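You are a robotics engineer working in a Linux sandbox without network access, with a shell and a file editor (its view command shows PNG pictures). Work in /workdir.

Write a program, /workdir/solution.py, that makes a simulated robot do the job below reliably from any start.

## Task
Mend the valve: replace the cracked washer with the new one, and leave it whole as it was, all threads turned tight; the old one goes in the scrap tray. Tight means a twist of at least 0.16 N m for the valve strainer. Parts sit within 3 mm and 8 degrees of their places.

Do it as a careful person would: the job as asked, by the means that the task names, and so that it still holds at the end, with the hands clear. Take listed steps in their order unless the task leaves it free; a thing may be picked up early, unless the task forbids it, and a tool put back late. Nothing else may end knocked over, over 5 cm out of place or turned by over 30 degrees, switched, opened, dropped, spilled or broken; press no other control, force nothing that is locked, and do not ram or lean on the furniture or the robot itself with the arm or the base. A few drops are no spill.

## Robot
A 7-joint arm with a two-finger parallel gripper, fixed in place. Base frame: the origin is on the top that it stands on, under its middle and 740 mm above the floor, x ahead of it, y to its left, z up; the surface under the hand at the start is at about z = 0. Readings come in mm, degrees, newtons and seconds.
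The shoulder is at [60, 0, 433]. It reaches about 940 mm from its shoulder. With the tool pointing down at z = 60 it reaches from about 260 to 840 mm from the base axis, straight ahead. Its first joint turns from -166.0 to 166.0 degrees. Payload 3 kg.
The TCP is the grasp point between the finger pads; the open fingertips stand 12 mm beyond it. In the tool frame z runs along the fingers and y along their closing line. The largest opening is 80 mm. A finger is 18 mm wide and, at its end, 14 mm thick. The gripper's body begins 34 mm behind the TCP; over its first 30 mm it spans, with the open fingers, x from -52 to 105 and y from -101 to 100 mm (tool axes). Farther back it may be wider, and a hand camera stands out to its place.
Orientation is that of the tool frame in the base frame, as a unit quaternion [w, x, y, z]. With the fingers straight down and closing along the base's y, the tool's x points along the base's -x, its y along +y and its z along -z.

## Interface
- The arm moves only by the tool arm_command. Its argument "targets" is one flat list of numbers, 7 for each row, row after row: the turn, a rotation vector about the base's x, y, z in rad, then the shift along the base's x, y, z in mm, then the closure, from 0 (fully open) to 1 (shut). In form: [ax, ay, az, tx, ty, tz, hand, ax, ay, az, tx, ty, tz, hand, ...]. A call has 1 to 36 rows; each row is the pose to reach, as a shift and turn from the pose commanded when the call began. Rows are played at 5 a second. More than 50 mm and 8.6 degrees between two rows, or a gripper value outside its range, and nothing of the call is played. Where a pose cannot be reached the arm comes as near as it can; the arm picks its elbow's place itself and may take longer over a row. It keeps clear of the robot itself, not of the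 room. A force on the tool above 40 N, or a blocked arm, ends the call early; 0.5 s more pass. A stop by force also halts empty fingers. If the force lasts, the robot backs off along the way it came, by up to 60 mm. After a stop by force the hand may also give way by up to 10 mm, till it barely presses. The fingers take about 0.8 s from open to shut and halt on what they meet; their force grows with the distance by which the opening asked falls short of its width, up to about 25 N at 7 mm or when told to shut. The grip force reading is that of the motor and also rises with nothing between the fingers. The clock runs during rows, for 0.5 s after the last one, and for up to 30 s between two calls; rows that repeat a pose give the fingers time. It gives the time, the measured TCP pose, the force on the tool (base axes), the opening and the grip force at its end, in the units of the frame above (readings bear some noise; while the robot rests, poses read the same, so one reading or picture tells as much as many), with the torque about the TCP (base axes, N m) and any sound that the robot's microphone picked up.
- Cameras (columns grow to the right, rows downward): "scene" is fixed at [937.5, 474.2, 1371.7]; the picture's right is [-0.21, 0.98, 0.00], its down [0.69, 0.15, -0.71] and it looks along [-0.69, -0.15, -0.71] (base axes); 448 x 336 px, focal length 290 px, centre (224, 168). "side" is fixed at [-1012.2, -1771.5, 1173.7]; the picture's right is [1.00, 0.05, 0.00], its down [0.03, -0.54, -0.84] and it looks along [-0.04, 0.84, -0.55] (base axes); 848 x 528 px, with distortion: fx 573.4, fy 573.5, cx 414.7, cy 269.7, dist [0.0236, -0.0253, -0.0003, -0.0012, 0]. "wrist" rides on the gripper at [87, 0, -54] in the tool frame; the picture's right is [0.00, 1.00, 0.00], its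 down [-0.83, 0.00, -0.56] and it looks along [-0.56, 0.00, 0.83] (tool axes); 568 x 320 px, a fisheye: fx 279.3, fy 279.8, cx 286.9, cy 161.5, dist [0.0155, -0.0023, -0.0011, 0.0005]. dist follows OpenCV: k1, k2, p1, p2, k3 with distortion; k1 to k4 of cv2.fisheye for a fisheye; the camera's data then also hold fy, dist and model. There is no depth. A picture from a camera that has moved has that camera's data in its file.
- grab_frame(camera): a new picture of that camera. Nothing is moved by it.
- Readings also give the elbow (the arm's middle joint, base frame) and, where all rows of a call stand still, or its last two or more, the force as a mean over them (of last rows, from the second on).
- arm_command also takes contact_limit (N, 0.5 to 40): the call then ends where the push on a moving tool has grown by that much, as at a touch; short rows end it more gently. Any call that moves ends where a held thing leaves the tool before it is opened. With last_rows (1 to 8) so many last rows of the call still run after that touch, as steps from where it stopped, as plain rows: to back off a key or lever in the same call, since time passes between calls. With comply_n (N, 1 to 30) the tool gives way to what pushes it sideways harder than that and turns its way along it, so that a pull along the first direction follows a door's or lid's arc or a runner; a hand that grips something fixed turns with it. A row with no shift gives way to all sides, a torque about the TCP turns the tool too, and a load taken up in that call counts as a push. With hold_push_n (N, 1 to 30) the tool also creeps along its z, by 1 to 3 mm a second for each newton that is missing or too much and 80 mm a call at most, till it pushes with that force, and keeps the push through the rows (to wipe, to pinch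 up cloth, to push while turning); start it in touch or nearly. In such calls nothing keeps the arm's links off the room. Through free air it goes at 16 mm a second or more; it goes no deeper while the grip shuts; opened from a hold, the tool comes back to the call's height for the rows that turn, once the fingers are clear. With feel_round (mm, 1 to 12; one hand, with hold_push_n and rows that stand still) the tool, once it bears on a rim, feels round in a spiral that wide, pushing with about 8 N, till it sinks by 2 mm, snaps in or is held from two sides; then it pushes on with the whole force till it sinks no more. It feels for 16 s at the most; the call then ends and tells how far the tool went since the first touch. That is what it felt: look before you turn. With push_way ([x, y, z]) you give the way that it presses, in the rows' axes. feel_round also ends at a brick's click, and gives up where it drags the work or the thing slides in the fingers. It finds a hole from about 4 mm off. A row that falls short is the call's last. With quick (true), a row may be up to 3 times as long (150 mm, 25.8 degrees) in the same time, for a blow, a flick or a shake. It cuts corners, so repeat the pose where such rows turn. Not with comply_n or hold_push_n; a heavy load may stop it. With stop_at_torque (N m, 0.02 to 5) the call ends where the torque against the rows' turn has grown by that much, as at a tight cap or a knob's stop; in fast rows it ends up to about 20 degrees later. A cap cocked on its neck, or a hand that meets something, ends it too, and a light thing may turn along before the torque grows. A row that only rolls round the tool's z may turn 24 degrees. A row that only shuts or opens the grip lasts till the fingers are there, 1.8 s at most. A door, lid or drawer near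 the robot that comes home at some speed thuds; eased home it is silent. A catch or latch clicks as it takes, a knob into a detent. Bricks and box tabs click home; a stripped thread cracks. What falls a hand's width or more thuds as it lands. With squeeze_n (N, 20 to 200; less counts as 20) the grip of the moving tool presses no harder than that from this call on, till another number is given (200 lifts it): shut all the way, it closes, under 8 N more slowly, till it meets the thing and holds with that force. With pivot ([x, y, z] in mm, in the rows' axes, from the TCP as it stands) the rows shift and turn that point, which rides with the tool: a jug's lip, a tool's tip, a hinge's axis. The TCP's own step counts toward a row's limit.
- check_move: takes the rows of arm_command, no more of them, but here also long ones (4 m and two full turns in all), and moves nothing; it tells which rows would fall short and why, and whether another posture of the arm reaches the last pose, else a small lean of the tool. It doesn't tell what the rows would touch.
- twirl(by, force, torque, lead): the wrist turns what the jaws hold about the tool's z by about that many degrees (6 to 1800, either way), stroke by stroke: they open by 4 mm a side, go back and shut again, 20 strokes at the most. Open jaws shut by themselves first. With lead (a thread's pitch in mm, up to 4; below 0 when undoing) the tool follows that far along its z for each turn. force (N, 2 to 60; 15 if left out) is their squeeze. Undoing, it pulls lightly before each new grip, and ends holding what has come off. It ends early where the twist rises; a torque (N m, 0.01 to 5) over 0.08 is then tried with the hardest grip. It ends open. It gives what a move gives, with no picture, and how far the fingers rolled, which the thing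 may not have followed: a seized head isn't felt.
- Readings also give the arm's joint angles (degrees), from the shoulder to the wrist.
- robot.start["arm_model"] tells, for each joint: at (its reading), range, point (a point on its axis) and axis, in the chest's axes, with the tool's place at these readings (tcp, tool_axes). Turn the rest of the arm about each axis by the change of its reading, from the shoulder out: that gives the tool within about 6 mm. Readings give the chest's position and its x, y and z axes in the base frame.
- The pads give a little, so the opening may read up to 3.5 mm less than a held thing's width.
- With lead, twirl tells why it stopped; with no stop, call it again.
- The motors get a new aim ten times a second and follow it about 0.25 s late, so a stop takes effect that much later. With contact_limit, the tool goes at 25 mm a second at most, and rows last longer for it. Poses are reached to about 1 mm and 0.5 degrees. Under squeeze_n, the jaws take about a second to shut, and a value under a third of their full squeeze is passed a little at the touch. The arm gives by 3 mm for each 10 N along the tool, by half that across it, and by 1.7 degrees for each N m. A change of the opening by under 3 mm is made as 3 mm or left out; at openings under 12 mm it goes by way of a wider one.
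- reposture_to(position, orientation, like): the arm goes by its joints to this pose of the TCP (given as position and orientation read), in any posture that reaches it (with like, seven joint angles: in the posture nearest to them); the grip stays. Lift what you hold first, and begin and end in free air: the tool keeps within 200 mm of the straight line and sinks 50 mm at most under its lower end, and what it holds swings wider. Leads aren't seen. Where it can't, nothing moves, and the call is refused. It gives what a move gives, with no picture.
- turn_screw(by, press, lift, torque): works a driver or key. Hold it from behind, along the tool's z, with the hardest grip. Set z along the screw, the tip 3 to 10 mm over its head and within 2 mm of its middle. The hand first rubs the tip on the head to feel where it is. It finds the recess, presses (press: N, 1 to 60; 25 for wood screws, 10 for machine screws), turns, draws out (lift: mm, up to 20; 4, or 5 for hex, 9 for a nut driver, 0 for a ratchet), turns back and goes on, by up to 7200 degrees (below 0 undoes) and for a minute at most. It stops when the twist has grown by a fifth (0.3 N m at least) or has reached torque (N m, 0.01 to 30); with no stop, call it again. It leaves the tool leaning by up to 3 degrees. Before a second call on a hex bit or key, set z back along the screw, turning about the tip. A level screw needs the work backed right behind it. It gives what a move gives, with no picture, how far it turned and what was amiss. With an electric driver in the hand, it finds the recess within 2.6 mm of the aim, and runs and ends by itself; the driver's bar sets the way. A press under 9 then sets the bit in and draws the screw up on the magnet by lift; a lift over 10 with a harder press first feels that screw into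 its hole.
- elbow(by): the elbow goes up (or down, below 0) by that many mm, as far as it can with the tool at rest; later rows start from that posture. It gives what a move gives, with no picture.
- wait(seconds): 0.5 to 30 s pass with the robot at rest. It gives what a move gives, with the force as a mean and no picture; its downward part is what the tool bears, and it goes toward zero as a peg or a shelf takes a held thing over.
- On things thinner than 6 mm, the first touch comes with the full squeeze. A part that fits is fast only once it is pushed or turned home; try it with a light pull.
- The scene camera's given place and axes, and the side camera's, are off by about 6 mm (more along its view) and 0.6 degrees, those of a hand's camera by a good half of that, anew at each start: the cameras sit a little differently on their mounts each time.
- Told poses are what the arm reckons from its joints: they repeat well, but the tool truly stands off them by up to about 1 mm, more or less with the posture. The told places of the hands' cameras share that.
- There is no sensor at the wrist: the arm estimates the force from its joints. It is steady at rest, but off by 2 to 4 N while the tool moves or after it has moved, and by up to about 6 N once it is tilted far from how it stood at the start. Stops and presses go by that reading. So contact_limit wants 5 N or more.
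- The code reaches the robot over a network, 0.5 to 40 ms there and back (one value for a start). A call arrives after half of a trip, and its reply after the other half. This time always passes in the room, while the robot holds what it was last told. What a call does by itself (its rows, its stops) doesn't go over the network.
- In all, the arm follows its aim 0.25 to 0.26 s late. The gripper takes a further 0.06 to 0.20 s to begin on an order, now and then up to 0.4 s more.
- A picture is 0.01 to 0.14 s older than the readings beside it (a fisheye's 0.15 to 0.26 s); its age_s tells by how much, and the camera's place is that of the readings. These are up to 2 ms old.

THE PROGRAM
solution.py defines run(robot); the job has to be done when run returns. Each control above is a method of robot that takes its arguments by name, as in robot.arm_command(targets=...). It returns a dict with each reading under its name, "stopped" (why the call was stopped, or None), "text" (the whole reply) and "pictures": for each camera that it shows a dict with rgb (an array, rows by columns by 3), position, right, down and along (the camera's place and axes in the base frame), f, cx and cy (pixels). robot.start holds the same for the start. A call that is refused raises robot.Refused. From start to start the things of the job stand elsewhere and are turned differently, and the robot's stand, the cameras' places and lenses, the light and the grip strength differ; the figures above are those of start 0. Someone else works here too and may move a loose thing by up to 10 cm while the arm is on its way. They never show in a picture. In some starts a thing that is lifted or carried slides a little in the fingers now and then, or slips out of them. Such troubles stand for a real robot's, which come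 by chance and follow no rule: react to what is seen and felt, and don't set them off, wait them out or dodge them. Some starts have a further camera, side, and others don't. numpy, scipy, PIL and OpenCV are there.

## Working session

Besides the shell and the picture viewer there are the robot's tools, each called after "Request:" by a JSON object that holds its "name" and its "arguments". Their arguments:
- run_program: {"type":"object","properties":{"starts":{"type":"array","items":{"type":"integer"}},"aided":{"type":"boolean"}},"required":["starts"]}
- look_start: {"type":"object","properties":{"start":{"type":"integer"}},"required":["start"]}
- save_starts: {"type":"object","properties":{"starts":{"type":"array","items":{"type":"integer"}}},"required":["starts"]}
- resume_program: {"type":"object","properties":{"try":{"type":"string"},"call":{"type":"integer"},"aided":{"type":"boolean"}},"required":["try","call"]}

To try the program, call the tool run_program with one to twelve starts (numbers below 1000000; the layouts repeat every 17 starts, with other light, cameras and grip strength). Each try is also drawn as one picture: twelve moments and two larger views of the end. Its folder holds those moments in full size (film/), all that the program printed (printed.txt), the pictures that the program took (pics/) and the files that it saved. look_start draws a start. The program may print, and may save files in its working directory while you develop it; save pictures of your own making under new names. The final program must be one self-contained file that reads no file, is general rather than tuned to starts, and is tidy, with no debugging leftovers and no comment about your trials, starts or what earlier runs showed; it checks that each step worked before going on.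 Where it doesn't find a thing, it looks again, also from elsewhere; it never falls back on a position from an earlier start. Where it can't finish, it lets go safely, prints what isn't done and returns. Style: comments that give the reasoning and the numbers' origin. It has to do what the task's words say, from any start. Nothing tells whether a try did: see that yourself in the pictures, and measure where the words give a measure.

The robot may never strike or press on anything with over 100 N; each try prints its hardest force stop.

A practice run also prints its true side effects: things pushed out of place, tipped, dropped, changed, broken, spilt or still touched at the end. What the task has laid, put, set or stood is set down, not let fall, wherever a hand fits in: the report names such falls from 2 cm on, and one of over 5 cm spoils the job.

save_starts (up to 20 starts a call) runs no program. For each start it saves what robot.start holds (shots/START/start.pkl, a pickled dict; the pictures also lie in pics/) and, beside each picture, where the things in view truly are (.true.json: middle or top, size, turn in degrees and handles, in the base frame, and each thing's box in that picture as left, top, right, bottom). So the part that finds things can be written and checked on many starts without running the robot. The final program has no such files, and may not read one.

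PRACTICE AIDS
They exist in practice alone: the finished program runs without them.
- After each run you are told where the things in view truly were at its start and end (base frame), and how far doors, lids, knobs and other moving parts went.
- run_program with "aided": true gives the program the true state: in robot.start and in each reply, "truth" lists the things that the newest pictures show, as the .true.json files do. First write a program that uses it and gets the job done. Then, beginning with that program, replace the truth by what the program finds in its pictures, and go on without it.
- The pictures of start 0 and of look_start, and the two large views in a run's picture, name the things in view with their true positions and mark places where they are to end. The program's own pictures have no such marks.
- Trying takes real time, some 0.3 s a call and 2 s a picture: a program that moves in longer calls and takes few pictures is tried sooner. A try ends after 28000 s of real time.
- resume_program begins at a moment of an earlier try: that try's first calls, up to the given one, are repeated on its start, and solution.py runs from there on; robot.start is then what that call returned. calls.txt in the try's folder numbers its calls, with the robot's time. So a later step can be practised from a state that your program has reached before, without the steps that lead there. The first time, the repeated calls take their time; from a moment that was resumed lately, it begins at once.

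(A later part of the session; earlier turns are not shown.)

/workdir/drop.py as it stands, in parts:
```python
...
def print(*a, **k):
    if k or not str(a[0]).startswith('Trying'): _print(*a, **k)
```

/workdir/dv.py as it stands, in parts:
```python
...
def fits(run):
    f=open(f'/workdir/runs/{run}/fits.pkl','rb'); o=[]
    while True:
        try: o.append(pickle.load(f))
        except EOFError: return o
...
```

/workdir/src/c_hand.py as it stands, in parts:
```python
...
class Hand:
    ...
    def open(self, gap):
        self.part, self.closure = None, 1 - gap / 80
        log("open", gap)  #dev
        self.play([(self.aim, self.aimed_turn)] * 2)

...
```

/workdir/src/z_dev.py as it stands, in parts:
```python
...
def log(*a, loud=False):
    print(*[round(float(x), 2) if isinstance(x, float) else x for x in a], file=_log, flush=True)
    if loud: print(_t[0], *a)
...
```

Request:
{"name": "run_program", "arguments": {"starts": [6,7,8,9], "aided": true}}

```text
start 6: the program ran to its end; ended at 769 s after 336 calls; force stops 0; side effects: none; picture: runs/016_start6/film.png
truly, at the start (base frame, mm): foot valve middle [499.0, -180.0, 63.0], turned -86.0 degrees; new washer middle [371.0, -41.0, 9.0], turned -149.0 degrees; valve strainer middle [499.0, -180.0, 95.0], turned -86.0 degrees; scrap tray inside top [596.0, -296.0, 4.0], turned -48.0 degrees; foot valve leaflet middle [656.0, -22.0, 133.0], turned -41.0 degrees; valve parts dish middle [371.0, -41.0, 5.0], turned -59.0 degrees; scrap tray middle [596.0, -296.0, 13.0], turned -48.0 degrees
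truly, at the end (base frame, mm): foot valve middle [499.0, -180.0, 63.0], turned -86.0 degrees; new washer middle [371.0, -41.0, 9.0], turned -149.0 degrees; valve poppet middle [499.0, -180.0, 93.0], turned -86.0 degrees; valve spring middle [499.0, -180.0, 113.0], turned -86.0 degrees; valve strainer middle [313.0, -219.0, 26.0], turned 24.0 degrees; cracked washer middle [499.0, -180.0, 80.0], turned -86.0 degrees; scrap tray inside top [596.0, -296.0, 4.0], turned -48.0 degrees; valve parts dish middle [371.0, -41.0, 5.0], turned -59.0 degrees; scrap tray middle [596.0, -296.0, 13.0], turned -48.0 degrees; foot valve leaflet middle [656.0, -22.0, 133.0], turned -41.0 degrees
Stopped: the strainer didn't get to its place. Not done: take off the strainer, take off the spring, take off the poppet, scrap the cracked washer, fit the new washer, refit the poppet, refit the spring, screw the strainer tight.

start 7: the program ran to its end; ended at 967 s after 714 calls; force stops 0; side effects: none; picture: runs/016_start7/film.png
truly, at the start (base frame, mm): foot valve middle [167.0, -444.0, 63.0], turned -78.0 degrees; new washer middle [190.0, -241.0, 9.0], turned -176.0 degrees; valve strainer middle [167.0, -444.0, 95.0], turned -78.0 degrees; scrap tray inside top [190.0, -600.0, 4.0], turned -78.0 degrees; scrap tray middle [190.0, -600.0, 13.0], turned -78.0 degrees
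truly, at the end (base frame, mm): foot valve middle [169.0, -440.0, 63.0], turned 61.0 degrees; new washer middle [169.0, -440.0, 81.0], turned 158.0 degrees; valve poppet middle [169.0, -439.0, 93.0], turned 77.0 degrees; valve spring middle [137.0, -514.0, 6.0], turned -74.0 degrees; valve strainer middle [-11.0, -449.0, 37.0], turned -53.0 degrees; cracked washer middle [191.0, -600.0, 9.0], turned 64.0 degrees; scrap tray inside top [190.0, -600.0, 4.0], turned -78.0 degrees; scrap tray middle [190.0, -600.0, 13.0], turned -78.0 degrees; foot valve leaflet middle [385.0, -368.0, 133.0], turned -89.0 degrees; yellow test lead middle [397.0, -794.0, 13.0]; red test lead middle [390.0, -815.0, 18.0]; yellow banana plug middle [499.0, -692.0, 45.0], turned -90.0 degrees; blue banana plug middle [499.0, -733.0, 45.0], turned -90.0 degrees; blue test lead middle [397.0, -835.0, 14.0]; black test lead middle [393.0, -896.0, 18.0]
Stopped: the spring wasn't found. Not done: refit the spring, screw the strainer tight.

start 8: the program ran to its end; ended at 678 s after 490 calls; force stops 3, the hardest at 40 N; side effects: none; picture: runs/016_start8/film.png
truly, at the start (base frame, mm): foot valve middle [437.0, 216.0, 63.0], turned -124.0 degrees; new washer middle [561.0, 360.0, 9.0], turned 127.0 degrees; valve strainer middle [437.0, 216.0, 95.0], turned -124.0 degrees; scrap tray inside top [351.0, 95.0, 4.0], turned -133.0 degrees; foot valve leaflet middle [648.0, 31.0, 133.0], turned -128.0 degrees; valve parts dish middle [561.0, 360.0, 5.0], turned -143.0 degrees; scrap tray middle [351.0, 95.0, 13.0], turned -133.0 degrees
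truly, at the end (base frame, mm): foot valve middle [436.0, 216.0, 63.0], turned -124.0 degrees; new washer middle [437.0, 215.0, 81.0], turned 121.0 degrees; valve poppet middle [477.0, 289.0, 11.0], turned 65.0 degrees; valve spring middle [407.0, 397.0, 13.0], turned -106.0 degrees; valve strainer middle [287.0, 306.0, 37.0], turned -51.0 degrees; cracked washer middle [352.0, 96.0, 9.0], turned -136.0 degrees; scrap tray inside top [351.0, 95.0, 4.0], turned -133.0 degrees; valve parts dish middle [561.0, 360.0, 5.0], turned -143.0 degrees; foot valve leaflet middle [648.0, 31.0, 133.0], turned -128.0 degrees; scrap tray middle [351.0, 95.0, 13.0], turned -133.0 degrees
Stopped: the poppet didn't get to its place. Not done: refit the poppet, refit the spring, screw the strainer tight.

start 9: the program ran to its end; ended at 901 s after 755 calls; force stops 0; side effects: none; picture: runs/016_start9/film.png
truly, at the start (base frame, mm): foot valve middle [415.0, 161.0, 63.0], turned -3.0 degrees; new washer middle [253.0, 204.0, 9.0], turned -79.0 degrees; valve strainer middle [415.0, 161.0, 95.0], turned -3.0 degrees; scrap tray inside top [584.0, 207.0, 4.0], turned -5.0 degrees; foot valve leaflet middle [347.0, 406.0, 133.0], turned 0.0 degrees; yellow fish t-shirt middle [22.0, 426.0, 32.0], its own corners (two of the hem, then the upper outer ends) [[31.0, 408.0, 21.0], [37.0, 429.0, 1.0], [-38.0, 445.0, 1.0], [127.0, 450.0, 8.0]], the middle of its top edge [26.0, 488.0, 1.0], 19% lying open; valve parts dish middle [253.0, 204.0, 5.0], turned 11.0 degrees
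truly, at the end (base frame, mm): foot valve middle [423.0, 161.0, 63.0], turned 122.0 degrees; new washer middle [423.0, 161.0, 80.0], turned -105.0 degrees; valve strainer middle [423.0, 161.0, 95.0], turned 176.0 degrees; cracked washer middle [585.0, 210.0, 9.0], turned 126.0 degrees; scrap tray inside top [584.0, 211.0, 4.0], turned -4.0 degrees; foot valve leaflet middle [347.0, 406.0, 133.0], turned 0.0 degrees; scrap tray middle [584.0, 211.0, 13.0], turned -4.0 degrees; valve parts dish middle [253.0, 204.0, 5.0], turned 11.0 degrees
The valve is mended.
```

```bash
cd /workdir; for r in 016_start7 016_start9 016_start8; do echo $r; awk '/===== strainer park/{p++} p==1' runs/$r/log.txt | cut -c1-150 | sed -n 17,46p | grep -v "^open\|^move" ; done; python - <<'E'
from dv import *
for r in ('016_start7','016_start9'): print([(k,round(np.degrees(po[5]))) for k,n,cy,b,po,sc in fits(r) if n=='valve'][:12])
E
```

```text
016_start7
   t 68.2 p [166.9, -443.6, 113.1] F [-0.5, 0.0, -1.2] Tz 0.18 gap 61.9 j [-52  28 -18 141  35  15  24] 
   t 70.0 p [166.3, -443.5, 113.1] F [0.2, -1.6, -0.7] Tz 0.1 gap 50.8 j [-53  28 -18 141  35  14  24] 
   t 75.9 p [166.4, -443.9, 114.4] F [-1.3, -2.7, 0.1] Tz 0.11 gap 50.8 j [ -99   28   17  141  -33   15 -136] 
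   t 77.0 p [166.5, -443.6, 114.1] F [-0.3, -1.2, -0.7] Tz 0.07 gap 65.7 j [ -99   28   17  141  -33   15 -136] 
   t 83.0 p [166.3, -443.0, 114.1] F [-0.7, -0.1, -0.9] Tz -0.03 gap 65.7 j [-52  28 -18 141  34  15  25] 
   t 84.8 p [166.4, -443.2, 114.1] F [-0.4, -0.2, -0.4] Tz -0.01 gap 50.8 j [-52  28 -18 141  34  15  25] 
   t 90.7 p [166.5, -443.9, 115.2] F [-2.0, -2.9, -0.7] Tz 0.01 gap 50.8 j [-100   28   17  141  -33   15 -136] 
   t 91.9 p [166.8, -443.7, 115.0] F [-0.7, -1.6, -1.1] Tz 0.13 gap 65.7 j [-100   28   17  141  -33   15 -136] 
   t 97.8 p [165.9, -443.1, 115.3] F [-0.6, 0.9, -0.4] Tz 0.12 gap 65.7 j [-53  28 -18 141  34  14  25] 
   t 99.6 p [166.4, -443.4, 115.4] F [-0.5, -0.5, 0.8] Tz 0.1 gap 50.8 j [-53  28 -18 141  34  14  25] 
   t 105.5 p [166.2, -443.8, 116.6] F [-0.4, -0.9, -0.9] Tz 0.08 gap 50.8 j [-100   28   18  141  -33   15 -136] 
   t 106.7 p [166.2, -443.8, 116.5] F [1.1, -1.3, -1.1] Tz 0.08 gap 65.7 j [-100   27   18  141  -33   15 -136] 
   t 112.7 p [166.3, -443.6, 116.3] F [-0.6, -0.3, -0.4] Tz 0.12 gap 65.7 j [-53  28 -18 141  34  15  25] 
   t 114.5 p [166.4, -443.4, 116.3] F [0.3, 0.1, -0.7] Tz 0.16 gap 50.8 j [-53  28 -18 141  34  15  25] 
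   t 120.5 p [166.5, -444.1, 117.3] F [-0.8, -3.7, -0.2] Tz -0.09 gap 50.8 j [-100   27   17  141  -33   15 -136] 
016_start9
   t 68.9 p [414.8, 160.1, 112.8] F [-1.0, -0.8, -0.3] Tz 0.2 gap 62.0 j [ 140  -37 -131  147  -78   28  105] 
   t 70.2 p [415.1, 160.5, 112.8] F [-0.3, 0.0, 0.6] Tz 0.05 gap 51.4 j [ 141  -37 -131  147  -78   28  105] 
   t 76.2 p [415.0, 160.5, 113.9] F [0.0, 0.6, 0.0] Tz -0.05 gap 51.4 j [ 130  -47 -122  146  -84   38 -104] 
   t 77.3 p [415.0, 160.5, 113.9] F [0.0, 0.0, -0.2] Tz 0.0 gap 66.4 j [ 130  -47 -122  146  -84   38 -104] 
   t 83.2 p [414.9, 160.1, 114.0] F [1.2, -0.7, -0.9] Tz 0.08 gap 66.4 j [ 140  -37 -131  147  -78   28  104] 
   t 85.0 p [415.2, 160.4, 113.8] F [4.6, 1.2, -0.7] Tz 0.08 gap 51.4 j [ 140  -37 -131  147  -78   28  104] 
   t 91.0 p [415.0, 160.6, 115.4] F [0.8, 0.6, -1.1] Tz 0.07 gap 51.4 j [ 130  -47 -122  146  -84   38 -104] 
   t 92.1 p [415.0, 160.6, 115.3] F [0.7, 0.0, -1.1] Tz 0.04 gap 66.4 j [ 130  -47 -122  146  -84   38 -104] 
   t 98.1 p [414.7, 159.9, 115.0] F [-1.0, -0.5, 0.0] Tz 0.07 gap 66.4 j [ 140  -37 -131  147  -77   28  104] 
   t 99.4 p [414.8, 160.5, 115.2] F [0.2, -1.1, 0.0] Tz 0.08 gap 51.4 j [ 140  -37 -131  147  -77   28  104] 
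   t 105.3 p [415.0, 160.7, 116.4] F [1.6, -1.3, 0.3] Tz 0.07 gap 51.4 j [ 129  -47 -121  146  -84   39 -104] 
   t 106.5 p [415.0, 160.7, 116.3] F [1.6, -1.2, 0.1] Tz 0.06 gap 66.4 j [ 129  -47 -121  146  -84   39 -104] 
   t 112.4 p [414.8, 160.2, 116.3] F [0.9, -0.2, 1.1] Tz 0.02 gap 66.4 j [ 140  -37 -130  147  -77   28  104] 
   t 114.2 p [415.0, 160.7, 116.3] F [1.6, -0.4, 1.3] Tz 0.01 gap 51.4 j [ 140  -37 -130  147  -77   28  104] 
   t 120.2 p [415.3, 160.8, 117.3] F [-0.5, -0.4, -0.6] Tz 0.05 gap 51.4 j [ 129  -47 -121  147  -84   39 -104] 
016_start8
   t 69.2 p [435.4, 215.8, 112.3] F [-0.7, -0.2, -1.0] Tz 0.07 gap 61.9 j [ 74  32 -34 142  59  21   7] 
   t 70.8 p [435.6, 215.5, 112.3] F [0.0, -0.1, -0.8] Tz 0.07 gap 50.2 j [ 74  32 -34 142  59  20   7] 
   t 76.8 p [436.2, 215.5, 113.4] F [-1.0, 0.1, -3.4] Tz 0.03 gap 50.1 j [  31   24   -1  147    1    9 -161] 
   t 77.9 p [436.3, 215.5, 113.5] F [-1.5, 0.0, -1.9] Tz -0.01 gap 66.1 j [  31   24   -1  147    1    9 -161] 
   t 83.9 p [435.2, 215.6, 113.4] F [0.3, 0.9, -1.9] Tz 0.01 gap 66.1 j [ 74  32 -34 142  59  20   7] 
   t 85.7 p [435.3, 215.4, 113.4] F [0.2, 1.0, -2.0] Tz 0.03 gap 50.2 j [ 74  32 -34 142  59  20   7] 
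   t 91.7 p [436.4, 215.4, 114.4] F [3.3, 0.6, -1.2] Tz -0.06 gap 50.2 j [  32   24   -1  147    2    9 -162] 
   t 93.2 p [436.4, 215.4, 114.4] F [-0.8, -0.3, 0.3] Tz -0.02 gap 66.1 j [  32   24   -1  147    2    9 -162] 
   t 99.2 p [435.9, 215.0, 114.7] F [-2.2, 0.5, 0.7] Tz -0.01 gap 66.1 j [ 75  32 -35 142  59  21   7] 
   t 101.0 p [435.5, 215.5, 114.8] F [-2.0, 0.5, 0.4] Tz -0.02 gap 50.2 j [ 75  32 -35 142  59  21   8] 
   t 107.0 p [436.1, 215.5, 115.8] F [-0.6, 0.8, -0.8] Tz 0.09 gap 50.2 j [  32   24   -1  147    2    9 -162] 
   t 108.1 p [436.1, 215.4, 115.7] F [-0.9, 0.5, -0.9] Tz 0.05 gap 66.1 j [  32   24   -1  147    2    9 -162] 
   t 114.1 p [435.8, 215.5, 115.9] F [-1.1, 1.4, -1.3] Tz 0.03 gap 66.1 j [ 75  31 -35 142  58  21   8] 
   t 115.9 p [435.7, 215.3, 115.9] F [-1.1, 1.3, -1.3] Tz 0.03 gap 50.1 j [ 75  31 -35 142  58  21   8] 
   t 121.9 p [435.9, 215.4, 117.1] F [0.9, 1.5, -2.4] Tz 0.1 gap 50.1 j [  32   24   -2  147    3    9 -162] 
[(0, 101), (7, 102), (8, 102), (9, 102), (10, 103), (11, 102), (12, 102), (13, 102), (14, 102), (18, 61), (19, 61), (21, 61)]
[(0, 177), (7, 176), (8, 176), (9, 176), (10, 177), (11, 177), (12, 177), (13, 0), (14, 87), (18, 125), (19, 124), (22, 124)]
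```

```bash
cd /workdir; python dv.py f 016_start9 3 12 
```

```text
(no output)
```

View /workdir/v/m.png

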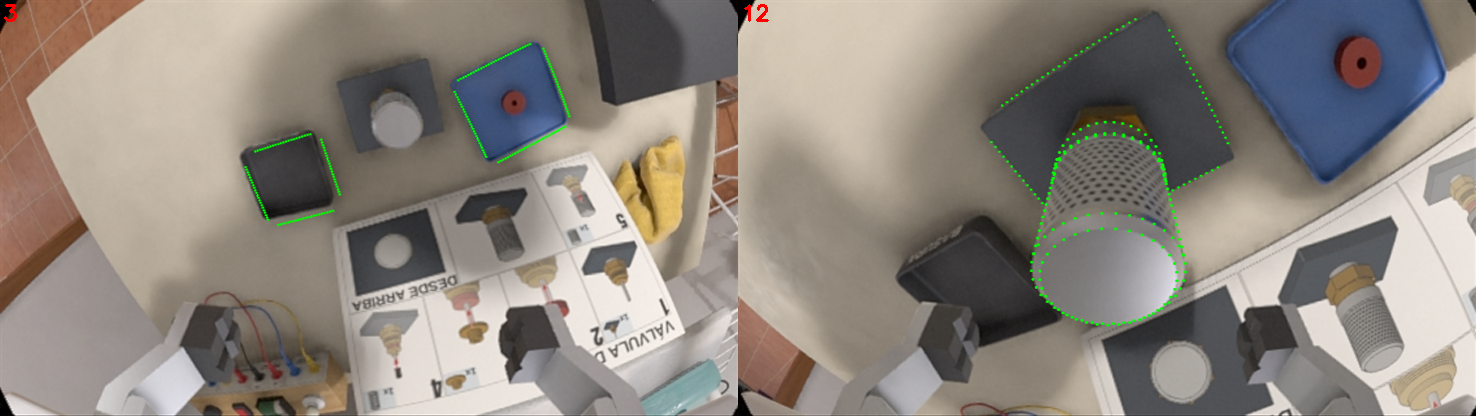

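```bash
cd /workdir && python - <<'E'
import pickle,glob
for s in range(8):
    o=[]
    for f in sorted(glob.glob(f'runs/010_start{s}/look_*.pkl')):
        d=pickle.load(open(f,'rb')); T=d['truth'] if isinstance(d,dict) else d[2]
        T=T.values() if isinstance(T,dict) else T
        o+= [t['yaw'] for t in T if t['name']=='foot valve']
    print(s,sorted(set(o)))
E
grep -n "t 68.2\|t 68.9" runs/016_start7/log.txt runs/016_start9/log.txt | cut -c1-80; grep -E " 6[6-9]\.[0-9]| 7[0-6]\.[0-9]" runs/016_start7/calls.txt runs/016_start9/calls.txt | cut -c1-110; awk '/===== strainer park/{p++} p==1' runs/016_start7/log.txt | cut -c1-190 | tail -22; sed -n '/def unscrew/,/def /p' aided.py
```

```text
0 [13.0, 14.0]
1 [-17.0]
2 [-106.0]
3 [-150.0]
4 [-31.0, -30.0]
5 [18.0]
6 [-88.0, -86.0]
7 [-78.0]
runs/016_start7/log.txt:96:   t 68.2 p [166.9, -443.6, 113.1] F [-0.5, 0.0, -1.2
runs/016_start9/log.txt:97:   t 68.9 p [414.8, 160.1, 112.8] F [-1.0, -0.8, -0.3
runs/016_start7/calls.txt:47 68.2 s arm_command
runs/016_start7/calls.txt:48 70.0 s arm_command
runs/016_start7/calls.txt:49 75.9 s arm_command
runs/016_start9/calls.txt:46 66.2 s arm_command
runs/016_start9/calls.txt:47 68.9 s arm_command
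runs/016_start9/calls.txt:48 70.2 s arm_command
runs/016_start9/calls.txt:49 76.2 s arm_command
move [ 166.54 -443.48  130.59] [160   0   0] {'contact_limit': 8}
   t 136.3 p [166.2, -443.9, 118.5] F [-0.6, -1.6, 0.0] Tz 0.28 gap 50.8 j [-100   27   18  141  -32   15 -137] ["stopped in row 3: the force on the tool changed by as much as was asked; the
move [ 166.54 -443.48  118.59] [160   0   0] 
   t 137.1 p [166.2, -443.9, 118.5] F [-0.5, -1.5, 0.0] Tz 0.29 gap 50.8 j [-100   27   18  141  -32   15 -137] 
open 66
   t 138.2 p [166.8, -443.2, 118.5] F [-0.3, -1.1, -0.5] Tz 0.14 gap 65.7 j [-100   27   17  141  -32   15 -137] 
move [ 166.54 -443.48  118.59] [-50   0   0] 
   t 144.1 p [166.8, -443.6, 118.8] F [0.8, -0.8, 0.3] Tz 0.07 gap 65.7 j [-52  27 -18 141  34  15  25] 
open 0
   t 145.9 p [166.5, -443.5, 118.5] F [0.5, -0.8, 0.0] Tz 0.06 gap 50.8 j [-52  27 -18 141  34  15  25] 
move [ 166.54 -443.48  119.76] [160   0   0] 
   t 151.9 p [166.0, -443.4, 119.3] F [-0.6, -0.4, -0.4] Tz 0.26 gap 50.8 j [ -98   27   16  142  -30   14 -138] 
move [ 166.54 -443.48  131.76] [160   0   0] {'contact_limit': 8}
   t 153.8 p [166.2, -443.6, 131.5] F [-0.8, -0.9, -1.6] Tz 0.07 gap 50.8 j [-100   24   18  142  -29   16 -139] 
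move [ 166.54 -443.48  195.4 ] [160   0   0] {'contact_limit': 10}
FORCED DROP strainer [ 166.54 -443.48  141.55] row 1 of 13 valve off 0.11
   t 155.1 p [166.2, -443.2, 151.1] F [0.2, -1.4, -0.4] Tz -0.21 gap 60 j [-102   21   21  144  -26   18 -141] ['forced']
MISHAP the strainer isn't in the fingers
open 72
   t 156.3 p [166.3, -443.1, 151.1] F [0.5, -1.2, 0.1] Tz -0.22 gap 71.8 j [-102   21   21  144  -25   18 -141] 
move [ 166.2 -443.2  161.1] [159.88   0.17   0.15] 
   t 157.0 p [166.4, -443.0, 161.6] F [-0.7, -0.8, -1.2] Tz 0.03 gap 71.8 j [-104   19   23  144  -24   19 -143] 
```

```bash
cd /workdir && cat > sd.sh <<'E'
# sd.sh RUN N LINES : log after the Nth forced drop
awk -v n=$2 '/^FORCED/{p++} p>=n' runs/$1/log.txt | grep -v "^open\|^LOOK" | sed -E 's/ j \[[^]]*\]//; s/ +/ /g; s/valve (strainer|spring|poppet)/\1/g; s/\.0([],])/\1/g' | cut -c1-170 | head -$3
E
sh sd.sh 016_start7 1 48; echo; sh sd.sh 016_start9 1 70 | grep -v "^ t\|^move"
```

```text
FORCED DROP strainer [ 166.54 -443.48 141.55] row 1 of 13 valve off 0.11
 t 155.1 p [166.2, -443.2, 151.1] F [0.2, -1.4, -0.4] Tz -0.21 gap 60 ['forced']
MISHAP the strainer isn't in the fingers
 t 156.3 p [166.3, -443.1, 151.1] F [0.5, -1.2, 0.1] Tz -0.22 gap 71.8 
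move [ 166.2 -443.2 161.1] [159.88 0.17 0.15] 
 t 157.0 p [166.4, -443, 161.6] F [-0.7, -0.8, -1.2] Tz 0.03 gap 71.8 
===== strainer park
plan 0.0 0.0 [ 166.19 -442.85 160. ] [30 0 0] 71.8 0
move [ 166.19 -442.85 160. ] [30 0 0] 
 t 161.0 p [166.6, -442.9, 160.8] F [1.7, -0.9, -0.5] Tz 0.15 gap 71.8 
 t 162.1 p [166.6, -442.9, 160.8] F [1.6, -0.8, -0.5] Tz 0.15 gap 71.8 
TRUTH new washer [190, -241, 9] 0; strainer [167, -444, 101] 0
FIT 13 valve 0.34 [ 166.4 -443.47 -0.07] tilt 0.0 ['grey'] mid [ 166.4 -443.5 62.2] no
FIT 13 strainer 0.62 [ 166.67 -443.65 62.89] tilt 0.27 ['grey'] mid [ 166.8 -443.8 99.5] OK
plan 1.0 1.0 [ 166.76 -443.8 160. ] [-20 0 0] 71.8 0
move [ 166.76 -443.8 160. ] [-20 0 0] 
 t 166.9 p [166.7, -444.3, 159.9] F [-1.4, -0.7, -0.3] Tz 0.04 gap 71.8 
 t 168.0 p [166.6, -444.1, 160.1] F [-0.4, 0, -0.4] Tz -0.03 gap 71.8 
TRUTH new washer [190, -241, 9] 0; strainer [167, -444, 101] 0
FIT 14 valve 0.23 [ 167.69 -443.15 1.8 ] tilt 0.0 ['grey'] mid [ 167.7 -443.2 64.1] no
FIT 14 strainer 0.69 [ 166.76 -443.51 63. ] tilt 0.35 ['grey', 'grey'] mid [ 166.7 -443.7 99.6] OK
plan 0.21 0.21 [ 166.68 -443.84 118. ] [30 0 0] 62.0 0
 t 175.4 p [166.6, -444.1, 160.1] F [-0.3, 0, -0.4] Tz -0.04 gap 61.7 
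move [ 166.68 -443.84 158.33] [30 0 0] 
 t 177.4 p [166.9, -444.3, 158.4] F [-1.3, 0.7, -0.2] Tz 0.05 gap 61.7 
move [ 166.68 -443.84 118. ] [30 0 0] {'contact_limit': 8}
 t 180.1 p [166.8, -443.7, 117.6] F [-0.3, 0.8, 0.5] Tz 0.12 gap 61.7 
move [ 166.68 -443.84 118. ] [-50 0 0] 
 t 182.8 p [167.1, -443.7, 118.6] F [0.4, -1.6, -0.6] Tz 0.04 gap 61.7 
 t 184.6 p [166.6, -443.2, 118.5] F [-3.2, 0.9, 0.7] Tz 0.04 gap 50.8 
move [ 166.68 -443.84 119.17] [160 0 0] 
 t 190.6 p [167.2, -443.6, 116.8] F [-0.3, -1.3, -4.8] Tz -0.42 gap 50.8 
 t 192.1 p [167.2, -444, 116.8] F [-1, 0.1, -0.4] Tz 0.03 gap 65.9 
move [ 166.68 -443.84 119.17] [-50 0 0] 
 t 198.1 p [166.9, -443.8, 119.7] F [-0.6, -0.4, -0.6] Tz 0.05 gap 65.9 
 t 199.7 p [166.7, -443.8, 119.8] F [-1.9, 2, 3.9] Tz 0.11 gap 50.6 
move [ 166.68 -443.84 120.33] [160 0 0] 
 t 205.7 p [167.6, -443.3, 121.6] F [3.7, 2.5, 3.1] Tz 0.05 gap 50.4 
move [ 166.68 -443.84 132.33] [160 0 0] {'contact_limit': 8}
 t 207.6 p [167.2, -443.9, 132.3] F [-0.3, -1.2, -3.1] Tz -0.02 gap 50.4 
move [ 166.68 -443.84 198.53] [160 0 0] {'contact_limit': 10}
 t 210.9 p [166.6, -443.3, 198.3] F [0.3, -1.1, -0.6] Tz -0.1 gap 50.4 
plan 0.0 0.0 [ -13.17 -444.15 58.49] [30. 0.02 0. ] 62.4 0
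move [ 166.68 -443.84 204.29] [160 0 0] 
 t 211.7 p [166.7, -443.5, 204.2] F [-0.9, -0.4, -2.5] Tz 0.01 gap 50.4 
move [ -13.17 -444.15 204.29] [30. 0.02 0. ] 
 t 216.3 p [-13, -444.2, 205.3] F [0.3, -1.1, -0.8] Tz 0.0 gap 50.4 
move [ -13.17 -444.15 86.49] [30. 0.02 0. ] 

FORCED DROP strainer [422.81 155.13 201.13] row 0 of 20 valve off 9.37
MISHAP the strainer isn't in the fingers
===== strainer park
plan 1.4 1.4 [438.58 143.8 136.9 ] [100 0 0] 72.5 0
TRUTH new washer [253, 204, 9] 0; strainer [415, 161, 101] 0
FIT 13 valve 0.16 [413.18 151.37 -0.58] tilt 0.0 ['grey'] mid [413.2 151.4 61.7] no
FIT 13 strainer 0.67 [415.17 160.03 63.98] tilt 0.17 ['grey'] mid [415.3 160. 100.6] OK
plan 0.0 0.0 [415.28 160.03 160. ] [30 0 0] 72.5 0
TRUTH new washer [253, 204, 9] 0; strainer [415, 161, 101] 0
FIT 14 valve 0.13 [405.46 160.48 0.67] tilt 0.0 ['grey'] mid [405.5 160.5 63. ] no
FIT 14 strainer 0.67 [415.19 160.16 63.88] tilt 0.08 ['grey', 'grey'] mid [415.2 160.2 100.5] OK
plan 0.02 0.02 [415.26 160.2 118.88] [30 0 0] 62.0 0
plan 0.0 0.0 [550.55 10.55 55.02] [30. -0.04 0. ] 63.5 0
TRUTH new washer [253, 204, 9] 0; strainer [545, 7, 66] 0; cracked washer [423, 160, 80] 0
FIT 15 held strainer 0.12 [550.38 10.03 21.25] tilt 0.02 [ 0.16 -0.55 6.53] [0. 0.]
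plan 0.0 0.0 [550.55 10.55 55.02] [30. -0.04 0. ] 63.5 0
===== strainer park
plan 0.0 0.0 [550.15 10.16 117.78] [30 0 0] 64.6 0
TRUTH new washer [253, 204, 9] 0; poppet [423, 160, 93] 0; spring [423, 160, 113] 0; strainer [545, 6, 37] 0; cracked washer [423, 160, 80] 0
FIT 16 strainer 0.52 [544.61 6.13 -0.05] tilt 0.15 ['grey'] mid [544.7 6.1 36.5] OK
plan 1.0 1.0 [544.68 6.06 118.15] [-20 0 0] 64.6 0
```

```bash
cd /workdir && ls && wc -l src/*.py && cat build.py drop.py sd.sh sl.sh ed.py
```

```text
aided.py
base_explore.py
build.py
dev.py
drop.py
dv.py
ed.py
errs.pkl
lib.py
mont.py
pics
runs
sd.sh
shots
showlog.sh
sl.sh
solution.py
src
src_v1
start0
t1.py
t10.py
t11.py
t12.py
t13.py
t14.py
t15.py
t16.py
t17.py
t18.py
t2.py
t3.py
t4.py
t5.py
t6.py
t7.py
t8.py
t9.py
twist_head.py
v
  258 src/a_vision.py
  149 src/b_things.py
  228 src/c_hand.py
  606 src/d_job.py
   40 src/z_dev.py
 1281 total
import sys,glob,re
mode=sys.argv[1] if len(sys.argv)>1 else 'dev'
s=''.join(open(f).read() for f in sorted(glob.glob('/workdir/src/[a-d]_*.py')))
if mode=='final': s=''.join(l for l in s.splitlines(True) if not l.rstrip().endswith('#dev'))
else:
    s+=open('/workdir/src/z_dev.py').read()
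    for f in sys.argv[2:]: s+=open(f).read()
open('/workdir/solution.py','w').write(s); compile(s,'solution.py','exec'); print(len(s.splitlines()),'lines')

# stress test of the recovery: the fingers lose the part at random moments
RATE = {'strainer': .015, 'spring': .025, 'poppet': .025, 'cracked washer': .02, 'new washer': .025}
_rng = np.random.default_rng(); _H = []; _budget = [0]
_hi = Hand.__init__
def _init(s, r): _hi(s, r); _H.append(s)
Hand.__init__ = _init
_tr = Job.transfer
def _transfer(s, *a): _budget[0] = 1; _H.append(s); return _tr(s, *a)
Job.transfer = _transfer
def _cmd(s, targets, **k):
    h = _H[0]; rows = np.array(targets).reshape(-1, 7)
    if h.part and h.part not in _H[-1].stack and _budget[0] and len(rows) > 1:
        hit = np.flatnonzero(_rng.random(len(rows)) < RATE[h.part.name] * (0.5 if k else 2.5))
        if len(hit):
            _budget[0] -= 1
            i = hit[0]; rows = np.r_[rows, rows[-1:], rows[-1:]][:min(i + 3, 36)]; rows[i:, 6] = max(0, 1 - (h.width + 8) / 80)
            r = s.r.arm_command(targets=rows.ravel().tolist(), **k)
            log('FORCED DROP', h.part.name, h.aim + rows[i, 3:6], 'row', i, 'of', len(targets) // 7, 'valve off', float(apart(h.aim + rows[i, 3:6], _H[-1].valve.pose)))
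            r = dict(r); r['stopped'] = r['text'] = 'forced'; r['finger_gap'] = h.width + 8
            return r
    return s.r.arm_command(targets=targets, **k)
_Spy.arm_command = _cmd
_print = print
def print(*a, **k):
    if k or not str(a[0]).startswith('Trying'): _print(*a, **k)
# sd.sh RUN N LINES : log after the Nth forced drop
awk -v n=$2 '/^FORCED/{p++} p>=n' runs/$1/log.txt | grep -v "^open\|^LOOK" | sed -E 's/ j \[[^]]*\]//; s/ +/ /g; s/valve (strainer|spring|poppet)/\1/g; s/\.0([],])/\1/g' | cut -c1-170 | head -$3
grep -E "^(FIT|=====|plan|MISS|MISHAP|STOP|calib|FORCED)" runs/$1/log.txt | cut -c1-150
def sub(f,*pairs):
    f='/workdir/src/'+f; s=open(f).read()
    for a,b in zip(pairs[::2],pairs[1::2]):
        assert s.count(a)==1,(f,a,s.count(a)); s=s.replace(a,b)
    open(f,'w').write(s)
def between(f,a,b,new):
    f='/workdir/src/'+f; s=open(f).read(); i=s.index(a); j=s.index(b,i+1) if b else len(s); open(f,'w').write(s[:i]+new+s[j:])
```

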